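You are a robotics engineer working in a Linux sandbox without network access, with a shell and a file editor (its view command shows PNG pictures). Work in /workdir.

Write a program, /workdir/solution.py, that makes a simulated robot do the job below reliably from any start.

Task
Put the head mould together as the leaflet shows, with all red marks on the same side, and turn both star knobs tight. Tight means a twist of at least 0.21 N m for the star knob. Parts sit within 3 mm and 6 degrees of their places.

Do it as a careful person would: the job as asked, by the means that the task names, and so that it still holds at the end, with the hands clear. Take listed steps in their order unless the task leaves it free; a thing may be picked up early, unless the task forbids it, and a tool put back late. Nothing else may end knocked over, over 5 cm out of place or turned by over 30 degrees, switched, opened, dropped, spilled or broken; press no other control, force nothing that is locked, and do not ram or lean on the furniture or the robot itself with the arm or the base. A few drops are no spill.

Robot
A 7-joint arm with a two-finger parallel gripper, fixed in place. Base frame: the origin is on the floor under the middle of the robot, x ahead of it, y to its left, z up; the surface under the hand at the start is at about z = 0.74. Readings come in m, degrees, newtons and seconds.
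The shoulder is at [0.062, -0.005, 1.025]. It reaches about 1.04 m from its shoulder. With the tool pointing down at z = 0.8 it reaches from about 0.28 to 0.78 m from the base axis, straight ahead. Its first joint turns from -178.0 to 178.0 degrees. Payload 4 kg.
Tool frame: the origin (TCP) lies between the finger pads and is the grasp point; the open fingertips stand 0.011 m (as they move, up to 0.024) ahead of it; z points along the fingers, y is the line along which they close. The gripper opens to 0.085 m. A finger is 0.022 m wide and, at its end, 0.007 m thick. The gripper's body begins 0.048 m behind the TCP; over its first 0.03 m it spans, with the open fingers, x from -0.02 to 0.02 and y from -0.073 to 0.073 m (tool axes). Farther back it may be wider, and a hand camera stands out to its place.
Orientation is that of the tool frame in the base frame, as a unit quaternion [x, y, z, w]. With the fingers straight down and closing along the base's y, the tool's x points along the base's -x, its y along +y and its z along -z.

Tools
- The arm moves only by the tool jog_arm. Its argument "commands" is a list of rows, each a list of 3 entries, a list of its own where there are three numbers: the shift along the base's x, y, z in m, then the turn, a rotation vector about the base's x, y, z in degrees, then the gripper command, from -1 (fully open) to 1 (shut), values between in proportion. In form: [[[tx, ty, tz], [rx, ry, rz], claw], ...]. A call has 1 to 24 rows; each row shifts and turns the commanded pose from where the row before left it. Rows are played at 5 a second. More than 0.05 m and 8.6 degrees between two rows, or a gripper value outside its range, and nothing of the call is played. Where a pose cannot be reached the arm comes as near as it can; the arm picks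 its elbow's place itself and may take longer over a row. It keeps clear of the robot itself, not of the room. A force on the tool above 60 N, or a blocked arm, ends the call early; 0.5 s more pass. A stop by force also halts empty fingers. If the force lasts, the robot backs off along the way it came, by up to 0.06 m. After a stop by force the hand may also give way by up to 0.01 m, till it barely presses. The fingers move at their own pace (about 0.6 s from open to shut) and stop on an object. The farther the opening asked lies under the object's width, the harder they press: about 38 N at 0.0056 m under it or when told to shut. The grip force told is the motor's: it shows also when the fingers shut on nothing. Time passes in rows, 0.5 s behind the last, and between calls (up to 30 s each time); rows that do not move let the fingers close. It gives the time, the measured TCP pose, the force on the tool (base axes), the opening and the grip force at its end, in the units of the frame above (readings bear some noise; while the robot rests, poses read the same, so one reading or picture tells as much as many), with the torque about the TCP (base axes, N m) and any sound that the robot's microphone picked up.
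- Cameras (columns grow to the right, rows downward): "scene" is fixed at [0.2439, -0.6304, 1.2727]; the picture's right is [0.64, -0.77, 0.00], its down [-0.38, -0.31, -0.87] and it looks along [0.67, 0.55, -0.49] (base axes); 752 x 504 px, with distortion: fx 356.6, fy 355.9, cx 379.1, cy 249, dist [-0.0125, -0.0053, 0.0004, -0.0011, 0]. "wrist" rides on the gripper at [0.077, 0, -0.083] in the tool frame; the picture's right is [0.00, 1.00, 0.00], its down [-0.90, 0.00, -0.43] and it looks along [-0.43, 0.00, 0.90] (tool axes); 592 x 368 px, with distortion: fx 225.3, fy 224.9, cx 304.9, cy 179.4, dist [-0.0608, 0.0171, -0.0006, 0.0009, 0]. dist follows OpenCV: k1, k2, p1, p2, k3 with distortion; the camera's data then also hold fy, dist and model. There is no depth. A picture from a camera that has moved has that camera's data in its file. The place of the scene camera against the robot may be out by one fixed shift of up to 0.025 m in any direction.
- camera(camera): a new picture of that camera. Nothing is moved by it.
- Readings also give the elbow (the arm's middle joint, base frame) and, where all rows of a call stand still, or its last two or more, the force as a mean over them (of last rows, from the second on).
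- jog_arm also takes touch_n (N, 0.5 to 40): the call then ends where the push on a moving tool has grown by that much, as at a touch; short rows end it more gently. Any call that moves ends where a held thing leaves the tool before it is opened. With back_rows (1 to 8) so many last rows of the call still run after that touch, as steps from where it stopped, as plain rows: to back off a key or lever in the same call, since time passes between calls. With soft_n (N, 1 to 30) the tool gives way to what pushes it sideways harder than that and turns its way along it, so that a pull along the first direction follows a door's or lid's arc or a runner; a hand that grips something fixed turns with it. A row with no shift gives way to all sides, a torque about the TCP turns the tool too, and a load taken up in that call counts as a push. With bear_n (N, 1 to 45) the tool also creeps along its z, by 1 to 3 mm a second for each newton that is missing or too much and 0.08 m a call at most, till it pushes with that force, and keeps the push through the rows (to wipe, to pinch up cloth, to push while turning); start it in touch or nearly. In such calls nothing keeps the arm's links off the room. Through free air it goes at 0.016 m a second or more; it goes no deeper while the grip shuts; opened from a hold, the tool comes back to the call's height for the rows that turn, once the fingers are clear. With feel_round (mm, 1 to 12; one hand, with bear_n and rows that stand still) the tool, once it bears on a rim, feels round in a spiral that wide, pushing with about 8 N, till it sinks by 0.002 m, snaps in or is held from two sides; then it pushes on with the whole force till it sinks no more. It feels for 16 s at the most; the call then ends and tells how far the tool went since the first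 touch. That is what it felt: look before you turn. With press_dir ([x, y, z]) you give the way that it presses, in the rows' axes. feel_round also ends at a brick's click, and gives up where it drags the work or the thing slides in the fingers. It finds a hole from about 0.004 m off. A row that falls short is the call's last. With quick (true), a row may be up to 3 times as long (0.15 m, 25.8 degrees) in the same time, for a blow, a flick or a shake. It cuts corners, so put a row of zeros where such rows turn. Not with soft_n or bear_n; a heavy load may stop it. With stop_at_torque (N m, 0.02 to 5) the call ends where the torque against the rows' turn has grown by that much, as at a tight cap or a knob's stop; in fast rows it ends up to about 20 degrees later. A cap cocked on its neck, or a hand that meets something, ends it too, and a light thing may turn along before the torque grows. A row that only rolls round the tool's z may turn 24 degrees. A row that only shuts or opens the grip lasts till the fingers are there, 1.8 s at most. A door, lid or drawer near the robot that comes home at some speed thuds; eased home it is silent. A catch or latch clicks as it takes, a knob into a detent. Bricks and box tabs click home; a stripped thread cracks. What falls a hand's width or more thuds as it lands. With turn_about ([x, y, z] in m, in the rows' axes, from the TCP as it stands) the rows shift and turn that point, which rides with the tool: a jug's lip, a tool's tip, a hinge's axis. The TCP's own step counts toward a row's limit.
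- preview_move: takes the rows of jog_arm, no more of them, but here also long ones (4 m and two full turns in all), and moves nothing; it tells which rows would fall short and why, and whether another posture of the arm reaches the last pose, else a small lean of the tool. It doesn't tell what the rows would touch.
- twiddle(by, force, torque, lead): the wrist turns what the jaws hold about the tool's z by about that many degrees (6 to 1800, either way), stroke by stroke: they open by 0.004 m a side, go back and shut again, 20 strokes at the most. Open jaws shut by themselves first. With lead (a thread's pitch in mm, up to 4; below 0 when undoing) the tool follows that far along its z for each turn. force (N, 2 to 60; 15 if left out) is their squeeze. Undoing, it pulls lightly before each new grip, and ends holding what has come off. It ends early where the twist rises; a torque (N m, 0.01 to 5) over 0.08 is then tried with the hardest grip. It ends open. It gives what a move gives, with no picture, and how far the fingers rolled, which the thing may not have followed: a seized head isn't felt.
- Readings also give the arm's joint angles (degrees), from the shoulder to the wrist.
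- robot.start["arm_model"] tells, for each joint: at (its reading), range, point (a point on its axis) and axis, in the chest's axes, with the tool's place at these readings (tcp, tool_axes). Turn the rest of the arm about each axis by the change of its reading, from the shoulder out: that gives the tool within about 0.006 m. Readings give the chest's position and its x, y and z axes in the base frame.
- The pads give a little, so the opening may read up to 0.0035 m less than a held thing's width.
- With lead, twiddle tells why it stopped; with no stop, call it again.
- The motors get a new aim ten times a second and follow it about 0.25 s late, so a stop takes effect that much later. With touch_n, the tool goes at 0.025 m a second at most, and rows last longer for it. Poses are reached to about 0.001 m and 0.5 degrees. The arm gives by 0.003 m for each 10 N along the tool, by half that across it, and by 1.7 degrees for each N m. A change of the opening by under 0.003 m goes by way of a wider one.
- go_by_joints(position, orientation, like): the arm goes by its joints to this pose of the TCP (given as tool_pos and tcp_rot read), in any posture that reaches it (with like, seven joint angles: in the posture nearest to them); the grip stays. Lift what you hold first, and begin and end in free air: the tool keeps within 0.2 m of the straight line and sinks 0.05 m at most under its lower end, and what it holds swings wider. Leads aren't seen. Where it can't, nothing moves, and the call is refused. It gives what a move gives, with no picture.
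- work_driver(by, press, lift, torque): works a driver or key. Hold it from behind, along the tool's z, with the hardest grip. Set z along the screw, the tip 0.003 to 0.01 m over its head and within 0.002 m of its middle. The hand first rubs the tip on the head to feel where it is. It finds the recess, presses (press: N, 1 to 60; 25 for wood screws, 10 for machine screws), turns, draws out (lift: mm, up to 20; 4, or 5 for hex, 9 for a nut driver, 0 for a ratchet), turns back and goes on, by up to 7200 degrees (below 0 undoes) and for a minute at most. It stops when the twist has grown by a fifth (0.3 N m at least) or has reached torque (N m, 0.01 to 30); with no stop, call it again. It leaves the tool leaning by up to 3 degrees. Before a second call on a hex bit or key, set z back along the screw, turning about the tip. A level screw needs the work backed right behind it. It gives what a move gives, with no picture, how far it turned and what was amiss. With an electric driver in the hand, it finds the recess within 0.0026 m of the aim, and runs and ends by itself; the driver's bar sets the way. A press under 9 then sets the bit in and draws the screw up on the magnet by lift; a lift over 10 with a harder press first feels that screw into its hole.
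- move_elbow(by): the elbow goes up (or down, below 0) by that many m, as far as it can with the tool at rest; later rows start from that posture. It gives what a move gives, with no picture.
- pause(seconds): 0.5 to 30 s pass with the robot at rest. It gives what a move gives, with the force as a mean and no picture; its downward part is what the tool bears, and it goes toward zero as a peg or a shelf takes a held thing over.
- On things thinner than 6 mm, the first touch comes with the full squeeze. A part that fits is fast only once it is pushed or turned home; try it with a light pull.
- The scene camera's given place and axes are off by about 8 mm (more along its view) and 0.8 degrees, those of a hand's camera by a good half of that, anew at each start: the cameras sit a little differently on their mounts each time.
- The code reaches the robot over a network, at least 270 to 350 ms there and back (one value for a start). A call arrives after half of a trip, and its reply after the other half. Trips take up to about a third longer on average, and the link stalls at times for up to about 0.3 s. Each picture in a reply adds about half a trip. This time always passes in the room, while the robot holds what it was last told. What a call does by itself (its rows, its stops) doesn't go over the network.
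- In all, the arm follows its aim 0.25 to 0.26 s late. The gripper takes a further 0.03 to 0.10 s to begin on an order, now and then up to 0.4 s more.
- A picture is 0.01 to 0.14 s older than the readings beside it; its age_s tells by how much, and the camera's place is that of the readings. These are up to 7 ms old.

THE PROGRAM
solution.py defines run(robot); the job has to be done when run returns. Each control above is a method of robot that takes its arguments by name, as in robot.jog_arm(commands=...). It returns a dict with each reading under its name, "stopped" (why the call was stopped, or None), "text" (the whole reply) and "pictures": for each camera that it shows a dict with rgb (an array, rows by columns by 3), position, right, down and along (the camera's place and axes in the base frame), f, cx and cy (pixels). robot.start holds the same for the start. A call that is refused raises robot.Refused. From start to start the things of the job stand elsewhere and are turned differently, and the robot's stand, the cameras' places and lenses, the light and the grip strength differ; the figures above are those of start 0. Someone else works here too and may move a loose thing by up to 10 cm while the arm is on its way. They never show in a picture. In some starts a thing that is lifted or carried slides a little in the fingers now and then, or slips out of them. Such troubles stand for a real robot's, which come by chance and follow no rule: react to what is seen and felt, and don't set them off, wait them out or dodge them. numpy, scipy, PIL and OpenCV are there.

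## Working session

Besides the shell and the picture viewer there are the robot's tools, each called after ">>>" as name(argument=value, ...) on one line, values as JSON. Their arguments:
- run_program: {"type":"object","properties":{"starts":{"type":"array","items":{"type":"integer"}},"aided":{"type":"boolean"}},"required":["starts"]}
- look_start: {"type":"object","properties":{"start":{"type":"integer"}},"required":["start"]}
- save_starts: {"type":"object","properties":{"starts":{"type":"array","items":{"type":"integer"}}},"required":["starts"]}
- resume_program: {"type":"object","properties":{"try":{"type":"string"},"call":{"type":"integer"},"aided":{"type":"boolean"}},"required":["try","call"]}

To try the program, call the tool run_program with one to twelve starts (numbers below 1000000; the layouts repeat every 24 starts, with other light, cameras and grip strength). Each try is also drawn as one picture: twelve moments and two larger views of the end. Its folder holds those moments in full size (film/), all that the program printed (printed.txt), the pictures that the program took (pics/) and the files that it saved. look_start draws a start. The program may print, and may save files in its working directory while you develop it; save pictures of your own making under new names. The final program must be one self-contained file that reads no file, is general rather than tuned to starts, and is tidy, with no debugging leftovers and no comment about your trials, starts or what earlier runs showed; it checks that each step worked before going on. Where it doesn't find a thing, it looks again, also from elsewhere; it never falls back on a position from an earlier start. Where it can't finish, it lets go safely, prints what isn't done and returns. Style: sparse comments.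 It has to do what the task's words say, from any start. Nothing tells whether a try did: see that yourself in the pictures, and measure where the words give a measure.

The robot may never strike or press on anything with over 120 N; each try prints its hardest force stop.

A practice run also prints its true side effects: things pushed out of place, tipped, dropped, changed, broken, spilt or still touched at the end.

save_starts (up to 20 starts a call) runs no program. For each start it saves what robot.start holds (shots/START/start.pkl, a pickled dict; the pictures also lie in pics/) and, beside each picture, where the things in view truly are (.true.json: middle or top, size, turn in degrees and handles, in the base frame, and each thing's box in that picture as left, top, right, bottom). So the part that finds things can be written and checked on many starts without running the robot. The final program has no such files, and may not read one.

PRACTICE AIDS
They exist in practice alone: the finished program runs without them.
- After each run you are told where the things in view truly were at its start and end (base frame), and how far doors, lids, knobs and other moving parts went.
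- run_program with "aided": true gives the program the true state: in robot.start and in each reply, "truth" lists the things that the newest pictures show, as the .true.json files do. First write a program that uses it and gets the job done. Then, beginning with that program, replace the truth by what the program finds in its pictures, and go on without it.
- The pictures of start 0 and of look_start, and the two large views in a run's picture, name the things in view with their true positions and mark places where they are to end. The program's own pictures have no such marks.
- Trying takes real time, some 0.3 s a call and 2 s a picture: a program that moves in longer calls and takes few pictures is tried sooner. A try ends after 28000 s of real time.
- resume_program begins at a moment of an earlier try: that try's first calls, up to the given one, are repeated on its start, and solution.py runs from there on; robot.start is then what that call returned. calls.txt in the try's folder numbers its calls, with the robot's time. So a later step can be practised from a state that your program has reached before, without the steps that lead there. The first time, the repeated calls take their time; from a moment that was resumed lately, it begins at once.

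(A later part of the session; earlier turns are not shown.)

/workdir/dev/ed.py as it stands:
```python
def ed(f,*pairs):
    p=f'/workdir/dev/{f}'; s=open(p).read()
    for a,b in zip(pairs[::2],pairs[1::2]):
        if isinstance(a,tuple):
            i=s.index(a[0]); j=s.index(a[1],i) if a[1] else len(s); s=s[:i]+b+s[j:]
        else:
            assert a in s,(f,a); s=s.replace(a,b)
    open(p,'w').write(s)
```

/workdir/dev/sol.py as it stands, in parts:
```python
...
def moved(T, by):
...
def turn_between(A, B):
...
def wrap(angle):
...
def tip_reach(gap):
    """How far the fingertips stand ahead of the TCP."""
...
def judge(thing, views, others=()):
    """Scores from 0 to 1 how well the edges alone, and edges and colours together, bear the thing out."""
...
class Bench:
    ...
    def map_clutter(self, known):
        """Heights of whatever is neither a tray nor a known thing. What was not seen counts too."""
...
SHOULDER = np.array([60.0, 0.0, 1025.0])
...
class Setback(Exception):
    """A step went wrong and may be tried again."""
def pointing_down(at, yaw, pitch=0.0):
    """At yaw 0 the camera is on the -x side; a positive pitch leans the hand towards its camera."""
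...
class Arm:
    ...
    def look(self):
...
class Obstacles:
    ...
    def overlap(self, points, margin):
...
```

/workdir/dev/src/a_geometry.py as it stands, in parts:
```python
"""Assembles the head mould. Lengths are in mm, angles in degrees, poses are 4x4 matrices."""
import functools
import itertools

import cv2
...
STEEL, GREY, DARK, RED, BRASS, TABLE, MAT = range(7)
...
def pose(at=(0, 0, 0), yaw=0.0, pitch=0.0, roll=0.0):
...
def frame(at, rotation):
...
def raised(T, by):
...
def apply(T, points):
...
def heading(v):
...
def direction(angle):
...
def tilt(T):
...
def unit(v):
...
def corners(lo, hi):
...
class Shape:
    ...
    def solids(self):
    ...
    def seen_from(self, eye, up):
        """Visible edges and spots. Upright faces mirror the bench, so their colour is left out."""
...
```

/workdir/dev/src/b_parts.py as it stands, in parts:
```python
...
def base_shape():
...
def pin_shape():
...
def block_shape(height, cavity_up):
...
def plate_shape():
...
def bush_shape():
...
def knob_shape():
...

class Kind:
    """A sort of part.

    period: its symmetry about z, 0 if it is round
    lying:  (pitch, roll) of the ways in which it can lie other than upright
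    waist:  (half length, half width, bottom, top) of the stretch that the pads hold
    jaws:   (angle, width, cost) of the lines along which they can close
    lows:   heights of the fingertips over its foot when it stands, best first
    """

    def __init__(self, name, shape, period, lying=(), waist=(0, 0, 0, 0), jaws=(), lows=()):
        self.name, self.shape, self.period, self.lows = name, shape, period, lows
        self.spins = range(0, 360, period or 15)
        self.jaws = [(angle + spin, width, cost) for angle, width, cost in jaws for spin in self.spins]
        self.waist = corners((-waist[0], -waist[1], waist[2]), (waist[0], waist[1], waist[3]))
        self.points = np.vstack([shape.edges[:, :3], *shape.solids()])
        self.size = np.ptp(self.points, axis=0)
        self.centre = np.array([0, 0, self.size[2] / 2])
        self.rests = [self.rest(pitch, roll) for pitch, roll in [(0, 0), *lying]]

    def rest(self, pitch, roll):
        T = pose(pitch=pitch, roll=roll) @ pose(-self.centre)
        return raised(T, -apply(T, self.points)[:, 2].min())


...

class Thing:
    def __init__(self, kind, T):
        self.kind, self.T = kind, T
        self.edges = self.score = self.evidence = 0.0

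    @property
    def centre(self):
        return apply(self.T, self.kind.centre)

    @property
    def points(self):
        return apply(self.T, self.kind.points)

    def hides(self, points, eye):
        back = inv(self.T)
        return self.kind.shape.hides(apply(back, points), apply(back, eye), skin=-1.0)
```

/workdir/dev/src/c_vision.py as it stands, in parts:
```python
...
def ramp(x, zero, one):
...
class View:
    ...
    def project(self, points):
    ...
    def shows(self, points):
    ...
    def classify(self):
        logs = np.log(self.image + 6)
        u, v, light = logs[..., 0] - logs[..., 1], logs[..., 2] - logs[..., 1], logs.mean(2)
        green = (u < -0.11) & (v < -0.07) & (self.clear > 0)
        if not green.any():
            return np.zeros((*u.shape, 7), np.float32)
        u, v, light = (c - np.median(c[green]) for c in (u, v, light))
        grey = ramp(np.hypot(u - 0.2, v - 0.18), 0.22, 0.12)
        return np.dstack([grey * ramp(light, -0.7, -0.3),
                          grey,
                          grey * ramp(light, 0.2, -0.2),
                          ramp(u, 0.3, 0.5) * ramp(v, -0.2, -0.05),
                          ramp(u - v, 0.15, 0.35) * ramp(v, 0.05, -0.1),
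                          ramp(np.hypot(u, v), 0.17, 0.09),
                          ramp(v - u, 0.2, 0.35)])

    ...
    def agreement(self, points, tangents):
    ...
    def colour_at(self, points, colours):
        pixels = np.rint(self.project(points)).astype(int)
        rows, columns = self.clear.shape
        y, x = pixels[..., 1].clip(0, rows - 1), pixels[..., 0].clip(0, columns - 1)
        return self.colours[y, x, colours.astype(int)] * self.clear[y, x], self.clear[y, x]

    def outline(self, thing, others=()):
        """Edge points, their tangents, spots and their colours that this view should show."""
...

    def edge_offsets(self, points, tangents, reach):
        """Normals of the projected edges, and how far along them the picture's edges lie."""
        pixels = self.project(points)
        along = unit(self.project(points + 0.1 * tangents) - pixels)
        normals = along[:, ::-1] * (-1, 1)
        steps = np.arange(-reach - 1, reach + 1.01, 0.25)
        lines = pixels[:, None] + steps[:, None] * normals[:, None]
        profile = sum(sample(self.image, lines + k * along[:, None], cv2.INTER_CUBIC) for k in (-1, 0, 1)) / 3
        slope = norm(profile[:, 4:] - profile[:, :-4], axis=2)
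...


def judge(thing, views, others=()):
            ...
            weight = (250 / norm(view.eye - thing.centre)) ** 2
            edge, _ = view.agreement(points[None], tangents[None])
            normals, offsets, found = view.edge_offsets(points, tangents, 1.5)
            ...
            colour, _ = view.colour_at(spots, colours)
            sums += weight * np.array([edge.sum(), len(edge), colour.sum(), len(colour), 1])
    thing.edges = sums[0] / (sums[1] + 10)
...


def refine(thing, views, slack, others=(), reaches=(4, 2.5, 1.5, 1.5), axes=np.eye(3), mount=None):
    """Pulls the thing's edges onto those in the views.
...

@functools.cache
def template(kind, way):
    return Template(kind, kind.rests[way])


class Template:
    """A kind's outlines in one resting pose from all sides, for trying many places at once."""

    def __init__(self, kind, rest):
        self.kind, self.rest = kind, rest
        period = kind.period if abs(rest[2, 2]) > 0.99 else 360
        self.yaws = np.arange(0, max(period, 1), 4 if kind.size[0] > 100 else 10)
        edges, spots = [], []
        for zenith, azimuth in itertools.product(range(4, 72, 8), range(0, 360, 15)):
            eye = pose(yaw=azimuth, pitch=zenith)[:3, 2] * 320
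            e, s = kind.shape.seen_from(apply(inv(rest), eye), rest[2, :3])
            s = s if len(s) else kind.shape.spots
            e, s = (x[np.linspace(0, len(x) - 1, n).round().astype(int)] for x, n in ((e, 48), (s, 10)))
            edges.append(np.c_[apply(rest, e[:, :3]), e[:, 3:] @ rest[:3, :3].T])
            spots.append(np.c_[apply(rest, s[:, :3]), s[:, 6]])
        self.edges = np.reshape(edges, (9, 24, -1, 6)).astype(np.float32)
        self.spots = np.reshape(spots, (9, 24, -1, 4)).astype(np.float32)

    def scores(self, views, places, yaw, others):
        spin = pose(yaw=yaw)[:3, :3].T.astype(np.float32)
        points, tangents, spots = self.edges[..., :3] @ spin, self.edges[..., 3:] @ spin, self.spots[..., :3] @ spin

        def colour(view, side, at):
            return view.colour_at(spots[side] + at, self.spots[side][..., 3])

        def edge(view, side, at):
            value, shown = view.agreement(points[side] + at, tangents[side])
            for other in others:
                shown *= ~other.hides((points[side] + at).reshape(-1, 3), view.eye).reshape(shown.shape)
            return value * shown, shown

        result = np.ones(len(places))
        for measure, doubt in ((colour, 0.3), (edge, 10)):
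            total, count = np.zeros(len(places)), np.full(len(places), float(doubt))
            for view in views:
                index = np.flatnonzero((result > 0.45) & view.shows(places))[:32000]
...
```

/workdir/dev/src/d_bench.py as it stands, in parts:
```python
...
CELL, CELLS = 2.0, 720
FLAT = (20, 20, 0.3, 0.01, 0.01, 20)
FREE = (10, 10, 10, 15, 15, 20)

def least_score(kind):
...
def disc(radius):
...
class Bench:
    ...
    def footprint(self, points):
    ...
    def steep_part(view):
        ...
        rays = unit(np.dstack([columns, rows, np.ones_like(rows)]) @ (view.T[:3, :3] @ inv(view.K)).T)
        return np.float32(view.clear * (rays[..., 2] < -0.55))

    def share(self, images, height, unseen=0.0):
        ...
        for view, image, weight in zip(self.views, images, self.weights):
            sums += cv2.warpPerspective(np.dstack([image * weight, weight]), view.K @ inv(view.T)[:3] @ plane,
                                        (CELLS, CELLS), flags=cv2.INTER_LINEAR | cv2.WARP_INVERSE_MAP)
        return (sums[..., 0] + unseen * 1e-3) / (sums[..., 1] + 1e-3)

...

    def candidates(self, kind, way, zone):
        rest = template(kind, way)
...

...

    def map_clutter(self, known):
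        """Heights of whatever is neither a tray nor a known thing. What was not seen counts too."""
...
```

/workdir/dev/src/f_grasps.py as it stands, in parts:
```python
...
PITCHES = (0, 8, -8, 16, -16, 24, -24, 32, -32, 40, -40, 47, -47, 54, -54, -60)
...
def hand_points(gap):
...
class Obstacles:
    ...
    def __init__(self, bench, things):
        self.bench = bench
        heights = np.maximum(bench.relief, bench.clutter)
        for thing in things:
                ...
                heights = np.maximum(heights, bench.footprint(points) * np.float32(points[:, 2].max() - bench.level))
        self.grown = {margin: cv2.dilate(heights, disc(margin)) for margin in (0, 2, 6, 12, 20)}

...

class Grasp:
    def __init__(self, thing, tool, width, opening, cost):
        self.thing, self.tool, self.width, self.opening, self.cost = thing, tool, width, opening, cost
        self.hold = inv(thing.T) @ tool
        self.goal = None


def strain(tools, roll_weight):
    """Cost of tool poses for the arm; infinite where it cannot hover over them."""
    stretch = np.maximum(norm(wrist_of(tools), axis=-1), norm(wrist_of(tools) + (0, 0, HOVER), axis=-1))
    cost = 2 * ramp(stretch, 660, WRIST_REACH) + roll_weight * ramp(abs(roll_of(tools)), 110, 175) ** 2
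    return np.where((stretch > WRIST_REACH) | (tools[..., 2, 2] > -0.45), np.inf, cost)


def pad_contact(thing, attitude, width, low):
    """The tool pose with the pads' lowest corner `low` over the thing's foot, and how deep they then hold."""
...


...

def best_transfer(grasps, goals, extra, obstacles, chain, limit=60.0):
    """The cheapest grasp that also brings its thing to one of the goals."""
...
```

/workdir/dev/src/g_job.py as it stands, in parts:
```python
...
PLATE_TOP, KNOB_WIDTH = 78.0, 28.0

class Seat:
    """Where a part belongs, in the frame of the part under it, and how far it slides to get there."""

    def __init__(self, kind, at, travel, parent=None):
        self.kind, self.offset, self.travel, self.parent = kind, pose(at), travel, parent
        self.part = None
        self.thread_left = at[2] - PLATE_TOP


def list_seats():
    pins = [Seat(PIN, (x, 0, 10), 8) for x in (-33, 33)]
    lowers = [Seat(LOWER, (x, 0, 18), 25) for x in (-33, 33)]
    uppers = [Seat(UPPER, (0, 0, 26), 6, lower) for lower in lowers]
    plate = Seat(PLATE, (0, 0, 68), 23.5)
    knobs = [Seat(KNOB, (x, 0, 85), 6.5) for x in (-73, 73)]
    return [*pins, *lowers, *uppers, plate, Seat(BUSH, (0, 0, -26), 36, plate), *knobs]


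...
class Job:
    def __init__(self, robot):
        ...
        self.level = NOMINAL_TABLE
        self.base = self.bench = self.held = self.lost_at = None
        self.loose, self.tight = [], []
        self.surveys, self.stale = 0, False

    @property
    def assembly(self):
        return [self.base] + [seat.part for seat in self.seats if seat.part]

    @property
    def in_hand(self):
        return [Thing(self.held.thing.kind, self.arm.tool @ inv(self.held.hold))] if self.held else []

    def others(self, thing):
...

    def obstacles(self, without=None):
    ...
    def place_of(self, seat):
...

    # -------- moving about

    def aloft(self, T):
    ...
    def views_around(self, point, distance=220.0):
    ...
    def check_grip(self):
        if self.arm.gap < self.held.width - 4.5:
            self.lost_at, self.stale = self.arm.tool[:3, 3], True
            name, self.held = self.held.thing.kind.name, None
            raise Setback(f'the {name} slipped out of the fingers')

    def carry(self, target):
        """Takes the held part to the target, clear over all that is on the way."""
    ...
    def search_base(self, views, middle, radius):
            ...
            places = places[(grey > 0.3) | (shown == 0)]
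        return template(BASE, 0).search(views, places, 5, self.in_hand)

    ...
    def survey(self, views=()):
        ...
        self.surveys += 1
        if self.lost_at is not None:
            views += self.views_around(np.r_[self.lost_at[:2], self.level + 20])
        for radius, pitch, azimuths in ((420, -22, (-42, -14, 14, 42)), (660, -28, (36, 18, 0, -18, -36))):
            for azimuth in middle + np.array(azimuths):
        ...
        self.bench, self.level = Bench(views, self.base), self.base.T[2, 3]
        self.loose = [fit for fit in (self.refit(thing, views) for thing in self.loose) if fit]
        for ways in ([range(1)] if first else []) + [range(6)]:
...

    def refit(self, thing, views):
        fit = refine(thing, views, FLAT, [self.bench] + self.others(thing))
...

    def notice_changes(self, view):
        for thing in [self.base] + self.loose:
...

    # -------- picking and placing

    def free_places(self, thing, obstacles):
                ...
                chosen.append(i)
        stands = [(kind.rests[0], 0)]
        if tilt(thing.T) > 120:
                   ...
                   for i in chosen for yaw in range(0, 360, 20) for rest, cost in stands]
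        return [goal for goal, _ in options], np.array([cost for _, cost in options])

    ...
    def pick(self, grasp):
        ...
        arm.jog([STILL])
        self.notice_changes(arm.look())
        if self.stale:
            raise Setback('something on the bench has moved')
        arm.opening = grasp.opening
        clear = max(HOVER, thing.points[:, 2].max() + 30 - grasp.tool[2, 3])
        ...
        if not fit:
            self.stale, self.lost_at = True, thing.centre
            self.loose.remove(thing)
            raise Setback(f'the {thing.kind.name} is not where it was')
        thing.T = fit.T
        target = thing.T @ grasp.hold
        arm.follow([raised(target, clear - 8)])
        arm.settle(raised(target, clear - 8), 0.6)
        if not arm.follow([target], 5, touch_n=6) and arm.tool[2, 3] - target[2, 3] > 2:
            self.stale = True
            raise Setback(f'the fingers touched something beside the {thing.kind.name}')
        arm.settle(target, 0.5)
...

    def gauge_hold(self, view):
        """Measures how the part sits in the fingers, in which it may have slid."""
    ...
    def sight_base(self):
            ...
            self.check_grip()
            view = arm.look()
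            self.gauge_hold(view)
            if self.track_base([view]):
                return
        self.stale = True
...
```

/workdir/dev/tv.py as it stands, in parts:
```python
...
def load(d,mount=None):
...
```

View /workdir/start0/pics/000_scene.png

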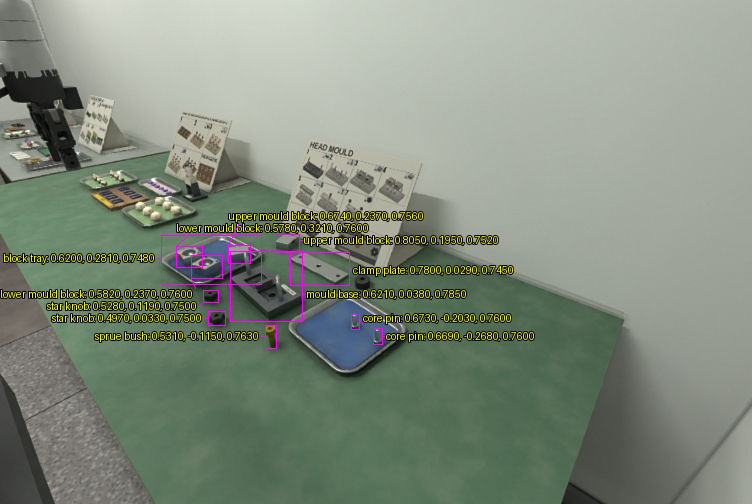

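```bash
cd /workdir/dev; cp -r src /tmp/src_014; cat > /tmp/e1.py <<'EOF'
from ed import ed
ed('src/a_geometry.py',
'import functools\nimport itertools\n','import collections\nimport copy\nimport functools\nimport itertools\n')
ed('src/b_parts.py',
('class Kind:','class Thing:'),'''Jaw = collections.namedtuple('Jaw', 'along width patch cost')


def side_jaws(angles, width, breadth, bottom, top, cost=0.0):
    """Lines along which the pads can close on a part, each with the patch that they hold."""
    patch = corners((0, -breadth / 2, bottom), (0, breadth / 2, top))
    return [Jaw(direction(angle), width, apply(pose(yaw=angle), patch), cost) for angle in angles]


def end_jaws(length, breadth):
    patch = corners((-breadth / 2, -breadth / 2, length / 2), (breadth / 2, breadth / 2, length / 2))
    return [Jaw(np.array([0, 0, side]), length, patch, 3) for side in (-1, 1)]


def block_jaws(height):
    return side_jaws((90, 270), 46, 52, 0, height) + side_jaws((0, 180), 52, 46, 0, height, 0.3) + end_jaws(height, 46)


class Kind:
    """A sort of part.

    period: its symmetry about z, 0 if it is round
    lying:  (pitch, roll) of the ways in which it can lie other than upright
    lows:   heights of the fingertips over its foot when it stands, best first
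    """

    def __init__(self, name, shape, period, lying=(), jaws=(), lows=()):
        self.name, self.shape, self.period, self.jaws, self.lows = name, shape, period, jaws, lows
        self.spins = range(0, 360, period or 15)
        self.points = np.vstack([shape.edges[:, :3], *shape.solids()])
        self.size = np.ptp(self.points, axis=0)
        self.centre = np.array([0, 0, self.size[2] / 2])
        self.rests = [self.rest(pitch, roll) for pitch, roll in [(0, 0), *lying]]
        self.step = 4 if self.size[0] > 100 else 10

    def rest(self, pitch, roll):
        T = pose(pitch=pitch, roll=roll) @ pose(-self.centre)
        return raised(T, -apply(T, self.points)[:, 2].min())

    def headings(self, attitude):
        """The attitude's rotation matrix in all distinct turns about the vertical."""
        period = self.period if abs(attitude[2, 2]) > 0.9999 else 360
        return np.array([(pose(yaw=yaw) @ attitude)[:3, :3] for yaw in range(0, max(period, 1), self.step)])

    def attitudes(self):
        for zenith in range(0, 181 if len(self.rests) > 1 else 50, self.step):
            count = max(1, round(self.period * np.sin(np.radians(zenith)) / (1.25 * self.step)))
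            for azimuth in np.linspace(0, self.period, count, endpoint=False):
                yield pose(pitch=zenith) @ pose(yaw=azimuth)

    @functools.cached_property
    def skin(self):
        """A few well spread points of its surface, from its centre."""
        points = np.vstack([self.points, self.shape.spots[:, :3]]) - self.centre
        distances, chosen = norm(points, axis=1) + 1000, []
        for _ in range(64):
            chosen.append(points[distances.argmax()])
            distances = np.minimum(distances, norm(points - chosen[-1], axis=1))
        return np.array(chosen)


BLOCK_SIDES = [(90, 0), (-90, 0), (0, 90), (0, -90), (180, 0)]
ROUND = range(0, 360, 15)
BASE = Kind('mould base', base_shape(), 360)
PIN = Kind('core pin', pin_shape(), 0, [(98.7, 0)], side_jaws(ROUND, 9, 0, 15, 31) + end_jaws(33, 2), (17, 20, 13))
LOWER = Kind('lower block', block_shape(26, True), 360, BLOCK_SIDES, block_jaws(26), (11, 15, 18))
UPPER = Kind('upper block', block_shape(24, False), 360, BLOCK_SIDES, block_jaws(24), (3, 9, 14, 17))
PLATE = Kind('clamp plate', plate_shape(), 180, [], side_jaws((90, 270), 48, 8, 0, 10), (1.3,))
BUSH = Kind('sprue bush', bush_shape(), 0, [(83.7, 0), (180, 0)],
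            side_jaws(ROUND, 20, 0, 36, 47) + end_jaws(47, 8), (37.5,))
KNOB = Kind('star knob', knob_shape(), 60, [(0, 90), (180, 0), (0, 54)],
            side_jaws(range(30, 360, 60), 28, 12, 7.5, 19.5) + side_jaws(range(0, 360, 60), 31, 2, 7.5, 19.5, 6)
            + end_jaws(19.5, 12), (4, 9, 13))


''')
ed('src/c_vision.py',
"return np.zeros((*u.shape, 7), np.float32)","return np.zeros((*u.shape, 7), np.float16)",
"ramp(v - u, 0.2, 0.35)])","ramp(v - u, 0.2, 0.35)]).astype(np.float16)",
"    def edge_offsets(self, points, tangents, reach):",'''    def without(self, things):
        """This view, blind to the edges that these things account for."""
        mask = np.ones_like(self.clear)
        for thing in things:
            points, tangents, _, _ = self.outline(thing, [other for other in things if other is not thing])
            half = tangents * thing.kind.shape.spacing / 2
            strokes = self.project(np.stack([points - half, points + half], axis=1))
            cv2.polylines(mask, list(np.int32(np.rint(strokes))), False, 0, 2)
        view = copy.copy(self)
        view.field = self.field * mask[..., None]
        return view

    def edge_offsets(self, points, tangents, reach):''',
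"edge, _ = view.agreement(points[None], tangents[None])","edge, shown = view.agreement(points[None], tangents[None])",
"[edge.sum(), len(edge), colour.sum()","[edge.sum(), shown.sum(), colour.sum()",
"return self.colours[y, x, colours.astype(int)] * self.clear[y, x], self.clear[y, x]",
"shown = np.float32(self.clear[y, x])\n        return self.colours[y, x, colours.astype(int)] * shown, shown",
("@functools.cache\ndef template",None),'''@functools.cache
def outlines(kind):
    """A kind's edges and spots about its centre as seen from all sides, by zenith and azimuth."""
    edges, spots = [], []
    for zenith, azimuth in itertools.product(range(4, 184, 8), ROUND):
        towards = pose(yaw=azimuth, pitch=zenith)[:3, 2]
        e, s = kind.shape.seen_from(kind.centre + 320 * towards, towards)
        s = s if len(s) else kind.shape.spots
        for table, rows, count in ((edges, e, 48), (spots, s, 12)):
            rows = rows[np.linspace(0, len(rows) - 1, count).round().astype(int)]
            table.append(np.c_[rows[:, :3] - kind.centre, rows[:, 3:]])
    return np.float32(edges), np.float32(spots)


def rough_scores(kind, turns, places, views, others):
    """Scores many poses at once, given as rotation matrices and places of the centre."""
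    edges, spots = outlines(kind)

    def colour(view, side, R, at):
        value, shown = view.colour_at(spots[side, :, :3] @ R + at, spots[side, :, 6])
        telling = ((spots[side, :, 3:6] @ R)[..., 2] > 0.6) | (spots[side, :, 6] >= DARK)
        return value * telling + 0.003, shown * telling

    def edge(view, side, R, at):
        points = edges[side, :, :3] @ R + at
        value, shown = view.agreement(points, edges[side, :, 3:] @ R)
        promising = value.sum(1) > 0.3 * shown.sum(1)
        for other in others:
            shown[promising] *= ~other.hides(points[promising].reshape(-1, 3), view.eye).reshape(-1, shown.shape[1])
        return value * (shown > 0), shown

    result = np.ones(len(places))
    for measure, doubt in ((colour, 0.05), (edge, 10)):
        total, count = np.zeros(len(places)), np.full(len(places), float(doubt))
        for view in views:
            index = np.flatnonzero((result > 0.45) & view.shows(places))
            if len(index):
                ray = np.einsum('nij,ni->nj', turns[index], view.eye - places[index])
                side = np.degrees(np.arccos(unit(ray)[:, 2])) // 8 * 24 + np.rint(heading(ray.T) / 15) % 24
                value, shown = measure(view, side.astype(int), turns[index].transpose(0, 2, 1), places[index, None])
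                weight = (250 / norm(ray, axis=1)) ** 2
                total[index] += weight * value.sum(1)
                count[index] += weight * shown.sum(1)
        result *= (total / count).clip(0, 1)
    return result


def search(kind, options, views, count, others=()):
    """The best few of the options, each a rotation matrix with places of the centre."""
    turns = np.repeat(np.float32([R for R, _ in options]), [len(places) for _, places in options], axis=0)
    places = np.float32(np.vstack([places for _, places in options]))
    scores, found = np.zeros(len(places)), []
    for i in range(0, len(places), 4000):
        scores[i:i + 4000] = rough_scores(kind, turns[i:i + 4000], places[i:i + 4000], views, others)
    while len(found) < count and scores.max(initial=0) > 0.2:
        i = scores.argmax()
        found.append(Thing(kind, frame(places[i], Rotation.from_matrix(turns[i])) @ pose(-kind.centre)))
        found[-1].score = scores[i]
        scores[norm(places - places[i], axis=1) < 12] = 0
    return found


def resting_on(kind, rest, places):
    """Options for `search`: the kind in that resting pose on each of the places."""
    centres = places + apply(rest, kind.centre)
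    return [(R, centres) for R in kind.headings(rest)]
''')
ed('src/d_bench.py',
"FREE = (10, 10, 10, 15, 15, 20)","FREE = (10, 10, 6, 10, 10, 15)",
"return np.float32(view.clear * (rays[..., 2] < -0.55))","return view.clear * (rays[..., 2] < -0.55)",
"            sums += cv2.warpPerspective(np.dstack([image * weight, weight]), view.K @ inv(view.T)[:3] @ plane,\n                                        (CELLS, CELLS), flags",
"            layers = np.dstack([np.float32(image) * weight, weight])\n            sums += cv2.warpPerspective(layers, view.K @ inv(view.T)[:3] @ plane, (CELLS, CELLS),\n                                        flags",
("    def candidates(self","    def map_clutter"),'''    def heights(self, things):
        heights = np.maximum(self.relief, self.clutter)
        for thing in things:
            for solid in thing.kind.shape.solids():
                points = apply(thing.T, solid)
                heights = np.maximum(heights, self.footprint(points) * np.float32(points[:, 2].max() - self.level))
        return heights

    def level_candidates(self, kind, rests, known):
        """Poses in which the kind may rest on the table or in a tray."""
        free = sum(self.footprint(thing.points) for thing in known) == 0
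        for rest in rests:
            narrowest = np.ptp(apply(rest, kind.points), axis=0)[:2].min()
            zone = free & ~self.bulky & (self.girth > max(0, narrowest / 2 - 11)) & (CHECKERED | (narrowest < 22))
            slack = FLAT if tilt(rest) < 1 else (20, 20, 1, 2, 2, 20)
            for guess in search(kind, resting_on(kind, rest, self.places(zone, self.floor)), self.views, 10, [self]):
                thing = refine(guess, self.views, slack, [self], reaches=(3, 2, 1.5))
                if free[self.footprint(thing.points) > 0].mean() > 0.7:
                    yield thing

    def perched_candidates(self, kind, near, views, known):
        """Poses in which the kind may lie on other things, or lean on them, near a point."""
        heights = self.heights(known)
        solid, close = cv2.erode(heights, disc(2)).ravel(), cv2.dilate(heights, disc(2)).ravel()
        circle = self.footprint([near + 130 * direction(angle) for angle in ROUND]) > 0
        zone = circle & (self.girth > 0) & (CHECKERED | (kind.size[0] < 22))
        cells, places = np.flatnonzero(zone), self.places(zone, 0 * heights)
        compass = np.array([direction(angle) for angle in range(0, 360, 30)])

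        def supported(R):
            skin = np.float32(kind.skin @ R.T)
            under = cells + (np.rint(skin[:, :2] / CELL).astype(int) @ (1, CELLS))[:, None]
            lift = (solid[under] - skin[:, 2:]).max(0)
            touching = np.float32(close[under] - skin[:, 2:] > lift - 1 - kind.size.max() ** 0.5 / 4)
            stable = (np.float32(compass @ skin.T > -2) @ touching).all(0)
            return R, places[stable] + np.outer(lift[stable], (0, 0, 1))

        guesses = [guess for attitude in kind.attitudes()
                   for guess in search(kind, [supported(R) for R in kind.headings(attitude)], views, 4)]
        for guess in sorted(guesses, key=lambda guess: -guess.score)[:50]:
            yield refine(guess, views, FREE, [self] + known, reaches=(5, 3.5, 2.5, 1.5, 1.5))

    def choose(self, wanted, candidates):
        """The best candidates of the wanted kinds that do not overlap."""
        wanted, found, free = list(wanted), [], np.ones((CELLS, CELLS), bool)
        for thing in sorted(candidates, key=lambda thing: -thing.evidence):
            area = self.footprint(thing.points) > 0
            if thing.kind in wanted and thing.score > least_score(thing.kind) and free[area].mean() > 0.7:
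                wanted.remove(thing.kind)
                found.append(thing)
                free &= ~area
        return found

''',
"FLAT = (20","CHECKERED = np.indices((CELLS, CELLS)).sum(0) % 2 == 0\nFLAT = (20")
ed('src/g_job.py',"return template(BASE, 0).search(views, places, 5, self.in_hand)","return search(BASE, resting_on(BASE, BASE.rests[0], places), views, 5, self.in_hand)")
EOF
./py /tmp/e1.py; cat tdet.py; ls /tmp/cal*.pkl
```

```text
from tv import *
for s in (2,3,5,7,10,11,12,19):
    m,T=pickle.load(open(f'/tmp/cal{s}.pkl','rb')); V,mount=load(f'012_start{s}',m); tr=truth(V); b=Thing(BASE,T)
    B=Bench(V,b); zone=B.footprint(b.points)==0; print('==',s)
    for k in (PLATE,LOWER,UPPER,KNOB,BUSH,PIN):
        t0=time.time(); c=B.candidates(k,0,zone); out=[]
        for x in sorted(c,key=lambda x:-x.score):
            t=min(tr,key=lambda t:norm(t.centre[:2]-x.centre[:2])); d=norm(t.centre[:2]-x.centre[:2])
            out.append(f"{'OK' if t.kind is k and d<2.5 else t.kind.name[:3] if d<30 else '--'} {x.score:.2f}/{x.evidence:.0f}")
        print(k.name[:5],f'{time.time()-t0:.1f}s',' '.join(out[:5]))
/tmp/cal10.pkl
/tmp/cal11.pkl
/tmp/cal12.pkl
/tmp/cal19.pkl
/tmp/cal2.pkl
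/tmp/cal3.pkl
/tmp/cal5.pkl
/tmp/cal7.pkl
```

```bash
cd /workdir/dev; cat > /tmp/e2.py <<'EOF'
from ed import ed
ed('src/f_grasps.py',
("        self.bench = bench\n        heights = np.maximum","        self.grown ="),"        self.bench, heights = bench, bench.heights(things)\n",
("class Grasp:","def strain"),'''class Grasp:
    def __init__(self, thing, tool, jaw, opening, cost):
        self.thing, self.tool, self.jaw, self.opening, self.cost = thing, tool, jaw, opening, cost
        self.hold, self.width = inv(thing.T) @ tool, jaw.width
        self.goal = None

    def close_at(self, tool):
        """Works out the hold once the pads have centred the part and lined it up."""
        T = inv(tool) @ self.thing.T
        middle = apply(T, self.jaw.patch.mean(0))
        self.hold = inv(pose(middle * (1, 0, 1), 90 - heading(T[:3, :3] @ self.jaw.along)) @ moved(T, -middle))


''',
("def pad_contact","def best_transfer"),'''def pad_contact(thing, jaw, attitude, low, shift):
    """The tool pose with the pads' lowest corner `low` over the thing's foot, if they hold enough of it."""
    tip, points = tip_reach(jaw.width), thing.points
    x, z = np.meshgrid(np.arange(-11, 11.1, 1.0), tip - np.arange(0, 36, 0.5))
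    pad = apply(attitude, np.c_[x.ravel(), np.zeros(x.size), z.ravel()])
    lift = points[:, 2].min() + low + abs(attitude[2, 1]) * jaw.width / 2 - pad[:, 2].min()
    patch = apply(thing.T, jaw.patch)
    bottom, top = patch[:, 2].min() - lift, patch[:, 2].max() - lift
    touching = pad[(pad[:, 2] > bottom - 0.5) & (pad[:, 2] < top + 0.5)]
    if not len(touching) or top - pad[:, 2].min() < 4:
        return None
    aside = shift * direction(heading(attitude[:3, 1]) + 90)
    tool = moved(attitude, (*(patch.mean(0) - touching.mean(0) + aside)[:2], lift))
    x, _, z = apply(inv(tool), points).T
    return None if ((abs(x) < 20) & (z < tip - 38)).any() else tool


def grasp_by(thing, jaw, pitch, low, shift, obstacles):
    """The hand also leans sideways towards the robot, as little as its reach needs."""
    closing = thing.T[:3, :3] @ jaw.along
    slope = np.degrees(np.arcsin(closing[2]))
    for lean in np.array([0, 1, 2, 4, 6]) * np.sign(closing @ (thing.centre - SHOULDER)):
        roll = lean + slope * (abs(slope) > 10)
        attitude = pose(yaw=heading(closing) - 90, roll=roll) @ pointing_down((0, 0, 0), 0, pitch)
        tool = pad_contact(thing, jaw, attitude, low, shift)
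        if tool is None:
            return None
        effort = strain(tool, 2) + (pitch / 20) ** 2 + abs(pitch) / 20 + (roll / 15) ** 2 + abs(lean)
        if np.isfinite(effort):
            crowding, spare = min((obstacles.crowding(apply(tool, hand_points(jaw.width + spare))) + penalty, spare)
                                  for spare, penalty in ((18, 0), (11, 0.4), (6, 1.5)))
            return Grasp(thing, tool, jaw, jaw.width + spare, jaw.cost + effort + crowding + 2.5 * (shift != 0))
    return None


def grasps_on(thing, obstacles):
    kind, grasps = thing.kind, []
    shifts = np.array([0, -1, 1]) * kind.size.max() / 6
    for jaw in kind.jaws:
        if abs(thing.T[2, :3] @ jaw.along) > 0.6:
            continue
        middle = apply(thing.T, jaw.patch)[:, 2].mean() - thing.points[:, 2].min()
        lows = kind.lows if tilt(thing.T) < 4 else np.unique((middle + np.array([-14, -8, -4, 4, 12])).clip(1.3))
        for pitch, (rank, low), shift in itertools.product(PITCHES, enumerate(lows), shifts):
            grasp = grasp_by(thing, jaw, pitch, low, shift, obstacles)
            if grasp and np.isfinite(grasp.cost):
                grasp.cost += 0.7 * rank
                grasps.append(grasp)
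    return sorted(grasps, key=lambda grasp: grasp.cost)


def cost_to_right(kind, T, obstacles):
    """What it takes to get a part upright from this pose. On its side, it is taken from its top end."""
    if tilt(T) < 10 or tilt(T) > 170:
        return tilt(T) / 3
    tool = pointing_down(apply(T, kind.centre) + (0, 0, 25), heading(T[:3, 2]) + 180, 47)
    return 25 + strain(tool, 0) + obstacles.crowding(apply(tool, hand_points(60)))


''',
"def best_transfer(grasps, goals, extra, obstacles, chain, limit=60.0):","def best_transfer(grasps, goals, extra, obstacles, chain, limit=100.0):")

ed('src/g_job.py',
("class Seat:","def list_seats"),'''class Seat:
    """Where a part belongs, in the frame of the part under it, and how far it slides to get there."""

    def __init__(self, kind, at, travel, parent=None):
        self.kind, self.offset, self.travel, self.parent = kind, pose(at), travel, parent
        self.part = None
        self.thread_left = 0.0

    def fill(self, part):
        self.part, self.thread_left = part, (self.offset[2, 3] - PLATE_TOP) * (self.kind is KNOB)

    @property
    def done(self):
        return self.part is not None and self.thread_left < 0.6


''',
"        self.base = self.bench = self.held = self.lost_at = None\n        self.loose, self.tight = [], []\n",
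"        self.base = self.bench = self.held = None\n        self.loose, self.tight, self.suspect_places = [], [], []\n",
"    # -------- moving about\n",'''    def surprise(self, message, at=None):
        """A setback after which the bench has to be looked over again, closely round the given point."""
        self.stale = True
        if at is not None:
            earlier = [place for place in self.suspect_places[:1] if norm((place - at)[:2]) > 60]
            self.suspect_places = earlier + [np.r_[at[:2], self.level + 20]]
        return Setback(message)

    # -------- moving about
''',
("            self.lost_at, self.stale = self.arm.tool[:3, 3], True","    def carry"),'''            name, self.held = self.held.thing.kind.name, None
            raise self.surprise(f'the {name} slipped out of the fingers', self.arm.tool[:3, 3])

''',
("        if self.lost_at is not None:","        for radius, pitch, azimuths"),'''        close_ups = [(place, self.views_around(place)) for place in self.suspect_places]
        views += [view for _, around in close_ups for view in around]
''',
("        self.loose = [fit for fit in (self.refit","    def refit"),'''        before, self.loose = self.loose, [fit for fit in (self.refit(thing, views) for thing in self.loose) if fit]
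        for seat in self.seats:
            if seat.part and self.is_gone(seat.part, views):
                seat.part = None
        if first:
            self.find_missing(lambda kind, known: self.bench.level_candidates(kind, kind.rests[:1], known))
        self.find_missing(lambda kind, known: self.stray_candidates(kind, known, close_ups))
        self.bench.map_clutter(self.assembly + self.loose)
        self.stale = False

    def find_missing(self, candidates):
        wanted = [seat.kind for seat in self.seats if not seat.part]
        for thing in self.loose:
            wanted.remove(thing.kind)
        known = self.assembly + self.loose
        self.loose += self.bench.choose(wanted, [thing for kind in set(wanted) for thing in candidates(kind, known)])

    def stray_candidates(self, kind, known, close_ups):
        """A part that fell may lie anyhow, even in its seat. Level poses win where the fits are alike."""
        yield from self.bench.level_candidates(kind, kind.rests, known)
        for place, views in close_ups:
            views = [view.without(known) for view in views]
            for thing in self.bench.perched_candidates(kind, place, views, known):
                thing.evidence *= 0.6
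                yield thing
            if self.next_seat.kind is kind:
                yield from filter(None, [self.seen_in(self.next_seat, views)])

''',
("    def notice_changes","    # -------- picking"),'''    def is_gone(self, thing, views):
        """True if some of the views should show the thing well, and do not."""
        cover = [self.bench] + self.others(thing)
        views = [view for view in views
                 if norm(view.eye - thing.centre) < 350 and view.shows(thing.points).mean() > 0.8
                 and len(view.outline(thing, cover)[0]) > 0.7 * len(view.outline(thing)[0])]
        return bool(views) and refine(thing, views, FLAT, cover).edges < 0.2

    def seen_in(self, seat, views):
        """The part that the views show in this seat, if any. A knob may be at any turn and height."""
        place, cover = self.place_of(seat), [thing for thing in self.assembly if thing is not seat.part]
        guesses, slack = [Thing(seat.kind, place)], (1, 1, 1, 1, 1, 3)
        if seat.kind is KNOB:
            guesses = [Thing(KNOB, place @ pose((0, 0, -down), yaw)) for down in range(8) for yaw in range(0, 60, 10)]
            guesses.sort(key=lambda guess: -judge(guess, views).edges)
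            cover, slack = [], (0.05, 0.05, 2, 0.01, 0.01, 10)
        fit = max((refine(guess, views, slack, cover, (2.5, 1.5, 1.5)) for guess in guesses[:5]),
                  key=lambda fit: fit.edges)
        return fit if fit.edges > 0.33 and self.is_in(seat, fit) else None

    def is_in(self, seat, thing):
        error = inv(self.place_of(seat)) @ thing.T
        x, y, z = apply(error, thing.kind.centre) - thing.kind.centre
        turn = min(abs(wrap(heading(error[:3, 0]) - spin)) for spin in thing.kind.spins) * (thing.kind.period > 60)
        lowest = -9 if seat.kind is KNOB else -2
        return thing.kind is seat.kind and np.hypot(x, y) < 2 and lowest < z < 2 and tilt(error) < 4 and turn < 5

''',
"    @property\n    def in_hand(self):",'''    @property
    def next_seat(self):
        return next((seat for seat in self.seats if not seat.done), None)

    @property
    def in_hand(self):''',
("        stands = [(kind.rests[0], 0)]","        return [goal for goal"),'''        options = []
        for rest in kind.rests:
            if tilt(rest) < tilt(thing.T) + 45 and not 10 < tilt(rest) < 80:
                spins = kind.spins if kind.period <= 60 and 10 < tilt(rest) < 170 else [0]
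                for i, yaw in itertools.product(chosen, range(0, 360, 20)):
                    goal = pose(places[i], yaw) @ rest
                    cost = costs[i] + cost_to_right(kind, goal, obstacles)
                    options += [(goal @ pose(yaw=spin), cost) for spin in spins]
''',
("        self.notice_changes(arm.look())","        arm.opening = grasp.opening"),'''        view = arm.look()
        if any(self.is_gone(other, [view]) for other in [self.base] + self.loose):
            raise self.surprise('something on the bench has moved')
''',
("            self.stale, self.lost_at = True, thing.centre\n            self.loose.remove(thing)","        thing.T = fit.T"),'''            self.loose.remove(thing)
            raise self.surprise(f'the {thing.kind.name} is not where it was', thing.centre)
''',
"            self.stale = True\n            raise Setback(f'the fingers touched something beside the {thing.kind.name}')",
"            self.loose.remove(thing)\n            raise self.surprise(f'the fingers touched something beside the {thing.kind.name}', thing.centre)",
("            self.stale, self.lost_at = True, thing.centre\n            raise Setback(f'the fingers did not","    def gauge_hold"),'''            self.loose.remove(thing)
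            raise self.surprise(f'the fingers did not close on the {thing.kind.name}', thing.centre)
        grasp.close_at(arm.tool)
        self.loose.remove(thing)
        self.held = grasp

''')
EOF
./py /tmp/e2.py
cat > /tmp/j.py <<'EOF'
from tv import *
S=pickle.load(open('/workdir/runs/014_start4/jogs.pkl','rb'))
n=0
for k,(tag,sh,tu,b,a,gap) in enumerate(S):
    if tag==['settle'] or (k+1<len(S) and S[k+1][0]==['settle']):
        print(tag,'cmd',sh,tu,'got',(a-b)[:3,3],turn_between(b,a)); n+=1
        if n>45:break
EOF
./py /tmp/j.py
```

```text
['pick'] cmd [-0.39 -0.79 -9.15] [ 0.27 -0.31 -0.32] got [-0.3 -1.9 -9.5] [ 0.5  -0.37 -0.  ]
['settle'] cmd [-0.05  0.67  0.21] [-0.11  0.03 -0.16] got [-0.2  0.2  0.1] [-0.08  0.14 -0.47]
['settle'] cmd [0.07 0.55 0.15] [-0.07 -0.04  0.08] got [0.3 1.  0.1] [0. 0. 0.]
['pick'] cmd [ -0.19  -0.09 -36.85] [-0.14 -0.08  0.15] got [ -0.2   1.3 -38.4] [-0.23 -0.41 -0.  ]
['settle'] cmd [ 0.01 -0.83  0.93] [0.04 0.17 0.08] got [ 0.8 -1.4  1.4] [-0.44  0.12  0.47]
['settle'] cmd [-0.47  0.01  0.09] [ 0.27  0.11 -0.16] got [-1.3  0.   0. ] [ 0.53  0.21 -0.47]
['settle'] cmd [0.31 0.01 0.09] [-0.   -0.    0.08] got [0.1 0.  0.1] [0. 0. 0.]
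['insert'] cmd [-0.7  -0.51 -0.14] [-0.01 -0.03 -0.02] got [-0.5 -1.   0.3] [0. 0. 0.]
['settle'] cmd [-0.12  0.29 -0.26] [-0.   -0.02 -0.01] got [0.  0.  0.1] [0. 0. 0.]
['settle'] cmd [-0.12  0.29 -0.32] [-0.   -0.02 -0.01] got [ 0.1  0.1 -1. ] [0. 0. 0.]
['settle'] cmd [-0.18  0.23  0.28] [-0.   -0.02 -0.01] got [0.1 0.  0.1] [0. 0. 0.]
['settle'] cmd [-0.24  0.23  0.22] [-0.   -0.02 -0.01] got [0. 0. 0.] [0. 0. 0.]
['settle'] cmd [-0.24  0.23  0.22] [-0.   -0.02 -0.01] got [-1.   0.4  0.7] [0. 0. 0.]
['settle'] cmd [ 0.36 -0.01 -0.2 ] [-0.   -0.02 -0.01] got [ 0.4  0.9 -0.4] [0. 0. 0.]
['settle'] cmd [ 0.12 -0.55  0.04] [-0.   -0.02 -0.01] got [0.1 0.  0. ] [0. 0. 0.]
['pick'] cmd [ -0.34  -0.44 -37.45] [-0.41 -0.08  0.13] got [  0.5  -1.2 -37. ] [-0.57 -0.08  0.  ]
['settle'] cmd [-0.51  0.46 -0.27] [0.08 0.   0.07] got [-0.7  0.6  0.1] [-0.16  0.    0.  ]
['insert'] cmd [-0.46 -1.    0.22] [-0.19  0.02  0.42] got [ 0.6 -1.7  0.4] [-0.42  0.3   0.58]
['settle'] cmd [-0.63  0.42 -0.11] [ 0.11 -0.14 -0.08] got [-1.2  0.5 -0.1] [-0.02 -0.11  0.  ]
['pick'] cmd [ -0.19  -0.56 -37.28] [ 0.44 -0.17 -0.03] got [ -0.6  -1.4 -38.4] [ 0.51 -0.08 -0.16]
['settle'] cmd [0.24 0.5  0.67] [-0.03 -0.05  0.07] got [0.2 0.1 1.7] [ 0.03 -0.16  0.16]
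['settle'] cmd [ 0.12  0.44 -0.35] [-0.05  0.03 -0.01] got [ 0.5  0.9 -0.2] [0. 0. 0.]
['insert'] cmd [ 1.15 -0.17 -0.87] [-0.2   0.22  0.3 ] got [ 1.6 -0.6 -0.6] [-0.13  0.6   0.58]
['settle'] cmd [-0.27  0.26 -0.16] [-0.03 -0.19 -0.14] got [ 0.2  0.5 -0.2] [-0.3  -0.42  0.  ]
['settle'] cmd [-0.39 -0.04 -0.04] [ 0.12  0.02 -0.14] got [-0.6  0.3 -0.1] [ 0.32 -0.17 -0.36]
['settle'] cmd [-0.03 -0.22  0.02] [-0.04  0.1   0.04] got [ 0.1 -0.1 -0.5] [-0.11  0.02 -0.  ]
['settle'] cmd [-0.09 -0.16  0.32] [0.01 0.09 0.04] got [ 0.  -0.1  0.3] [0.19 0.43 0.  ]
['pick'] cmd [ -0.09   0.39 -36.99] [ 0.07 -0.22  0.08] got [ -0.7   0.2 -37.3] [-0.23 -0.35  0.05]
['settle'] cmd [0.36 0.11 0.19] [0.15 0.07 0.01] got [0.2 0.  0.5] [0. 0. 0.]
['insert'] cmd [0.32 1.06 0.27] [-0.18 -0.3   0.33] got [0.5 0.8 1. ] [ 0.24 -0.63 -0.04]
['settle'] cmd [-0.11  0.16 -0.44] [-0.21  0.17  0.18] got [-1.2  0.4 -1.2] [-0.46  0.29  0.55]
['settle'] cmd [ 0.61 -0.08  0.28] [ 0.02  0.02 -0.09] got [ 0.9 -0.4  1.1] [0. 0. 0.]
['settle'] cmd [ 0.07  0.16 -0.38] [ 0.02  0.02 -0.09] got [ 0.2  1.  -1. ] [0. 0. 0.]
['settle'] cmd [-0.05 -0.44  0.22] [ 0.02  0.02 -0.09] got [-0.6 -1.   0.8] [0. 0. 0.]
['settle'] cmd [ 0.31  0.16 -0.26] [ 0.02  0.02 -0.09] got [ 0.4  0.1 -0.9] [-0.09 -0.08 -0.58]
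['pick'] cmd [ 0.19 -0.06 -7.  ] [0.04 0.17 0.18] got [ 0.7  0.4 -7.5] [-0.02  0.35  0.3 ]
['settle'] cmd [-0.31 -0.28  0.3 ] [ 0.03 -0.09 -0.06] got [-0.3 -1.3  0.6] [-0.07 -0.09  0.01]
['settle'] cmd [-0.13  0.5  -0.06] [ 0.07 -0.04 -0.06] got [-0.1  0.  -0.2] [ 0.07  0.09 -0.01]
['settle'] cmd [-0.07  0.5   0.06] [ 0.03 -0.09 -0.06] got [-0.2  1.4  1.2] [-0.07 -0.09  0.01]
['pick'] cmd [  0.09  -0.56 -38.1 ] [ 0.14 -0.09 -0.13] got [ -0.3  -0.6 -39.7] [ 0.26 -0.09 -0.4 ]
['settle'] cmd [0.23 0.02 0.96] [-0.06  0.    0.14] got [ 0.4 -0.2  1.8] [0. 0. 0.]
['insert'] cmd [-0.6  -0.08  0.08] [-0.06 -0.38  0.07] got [ 0.  -0.1  0.2] [0. 0. 0.]
['settle'] cmd [-0.36  0.01 -0.07] [-0.03 -0.19  0.03] got [-0.1  0.1 -0.3] [-0.32 -0.53 -0.01]
['settle'] cmd [-0.3  -0.05  0.11] [0.13 0.07 0.04] got [ 0.   0.  -0.1] [0. 0. 0.]
['settle'] cmd [-0.3  -0.05  0.17] [0.13 0.07 0.04] got [-0.6 -0.4  0.5] [0.49 0.15 0.03]
['settle'] cmd [ 0.06  0.19 -0.13] [-0.11 -0.    0.02] got [0.2 0.1 0. ] [0. 0. 0.]
```

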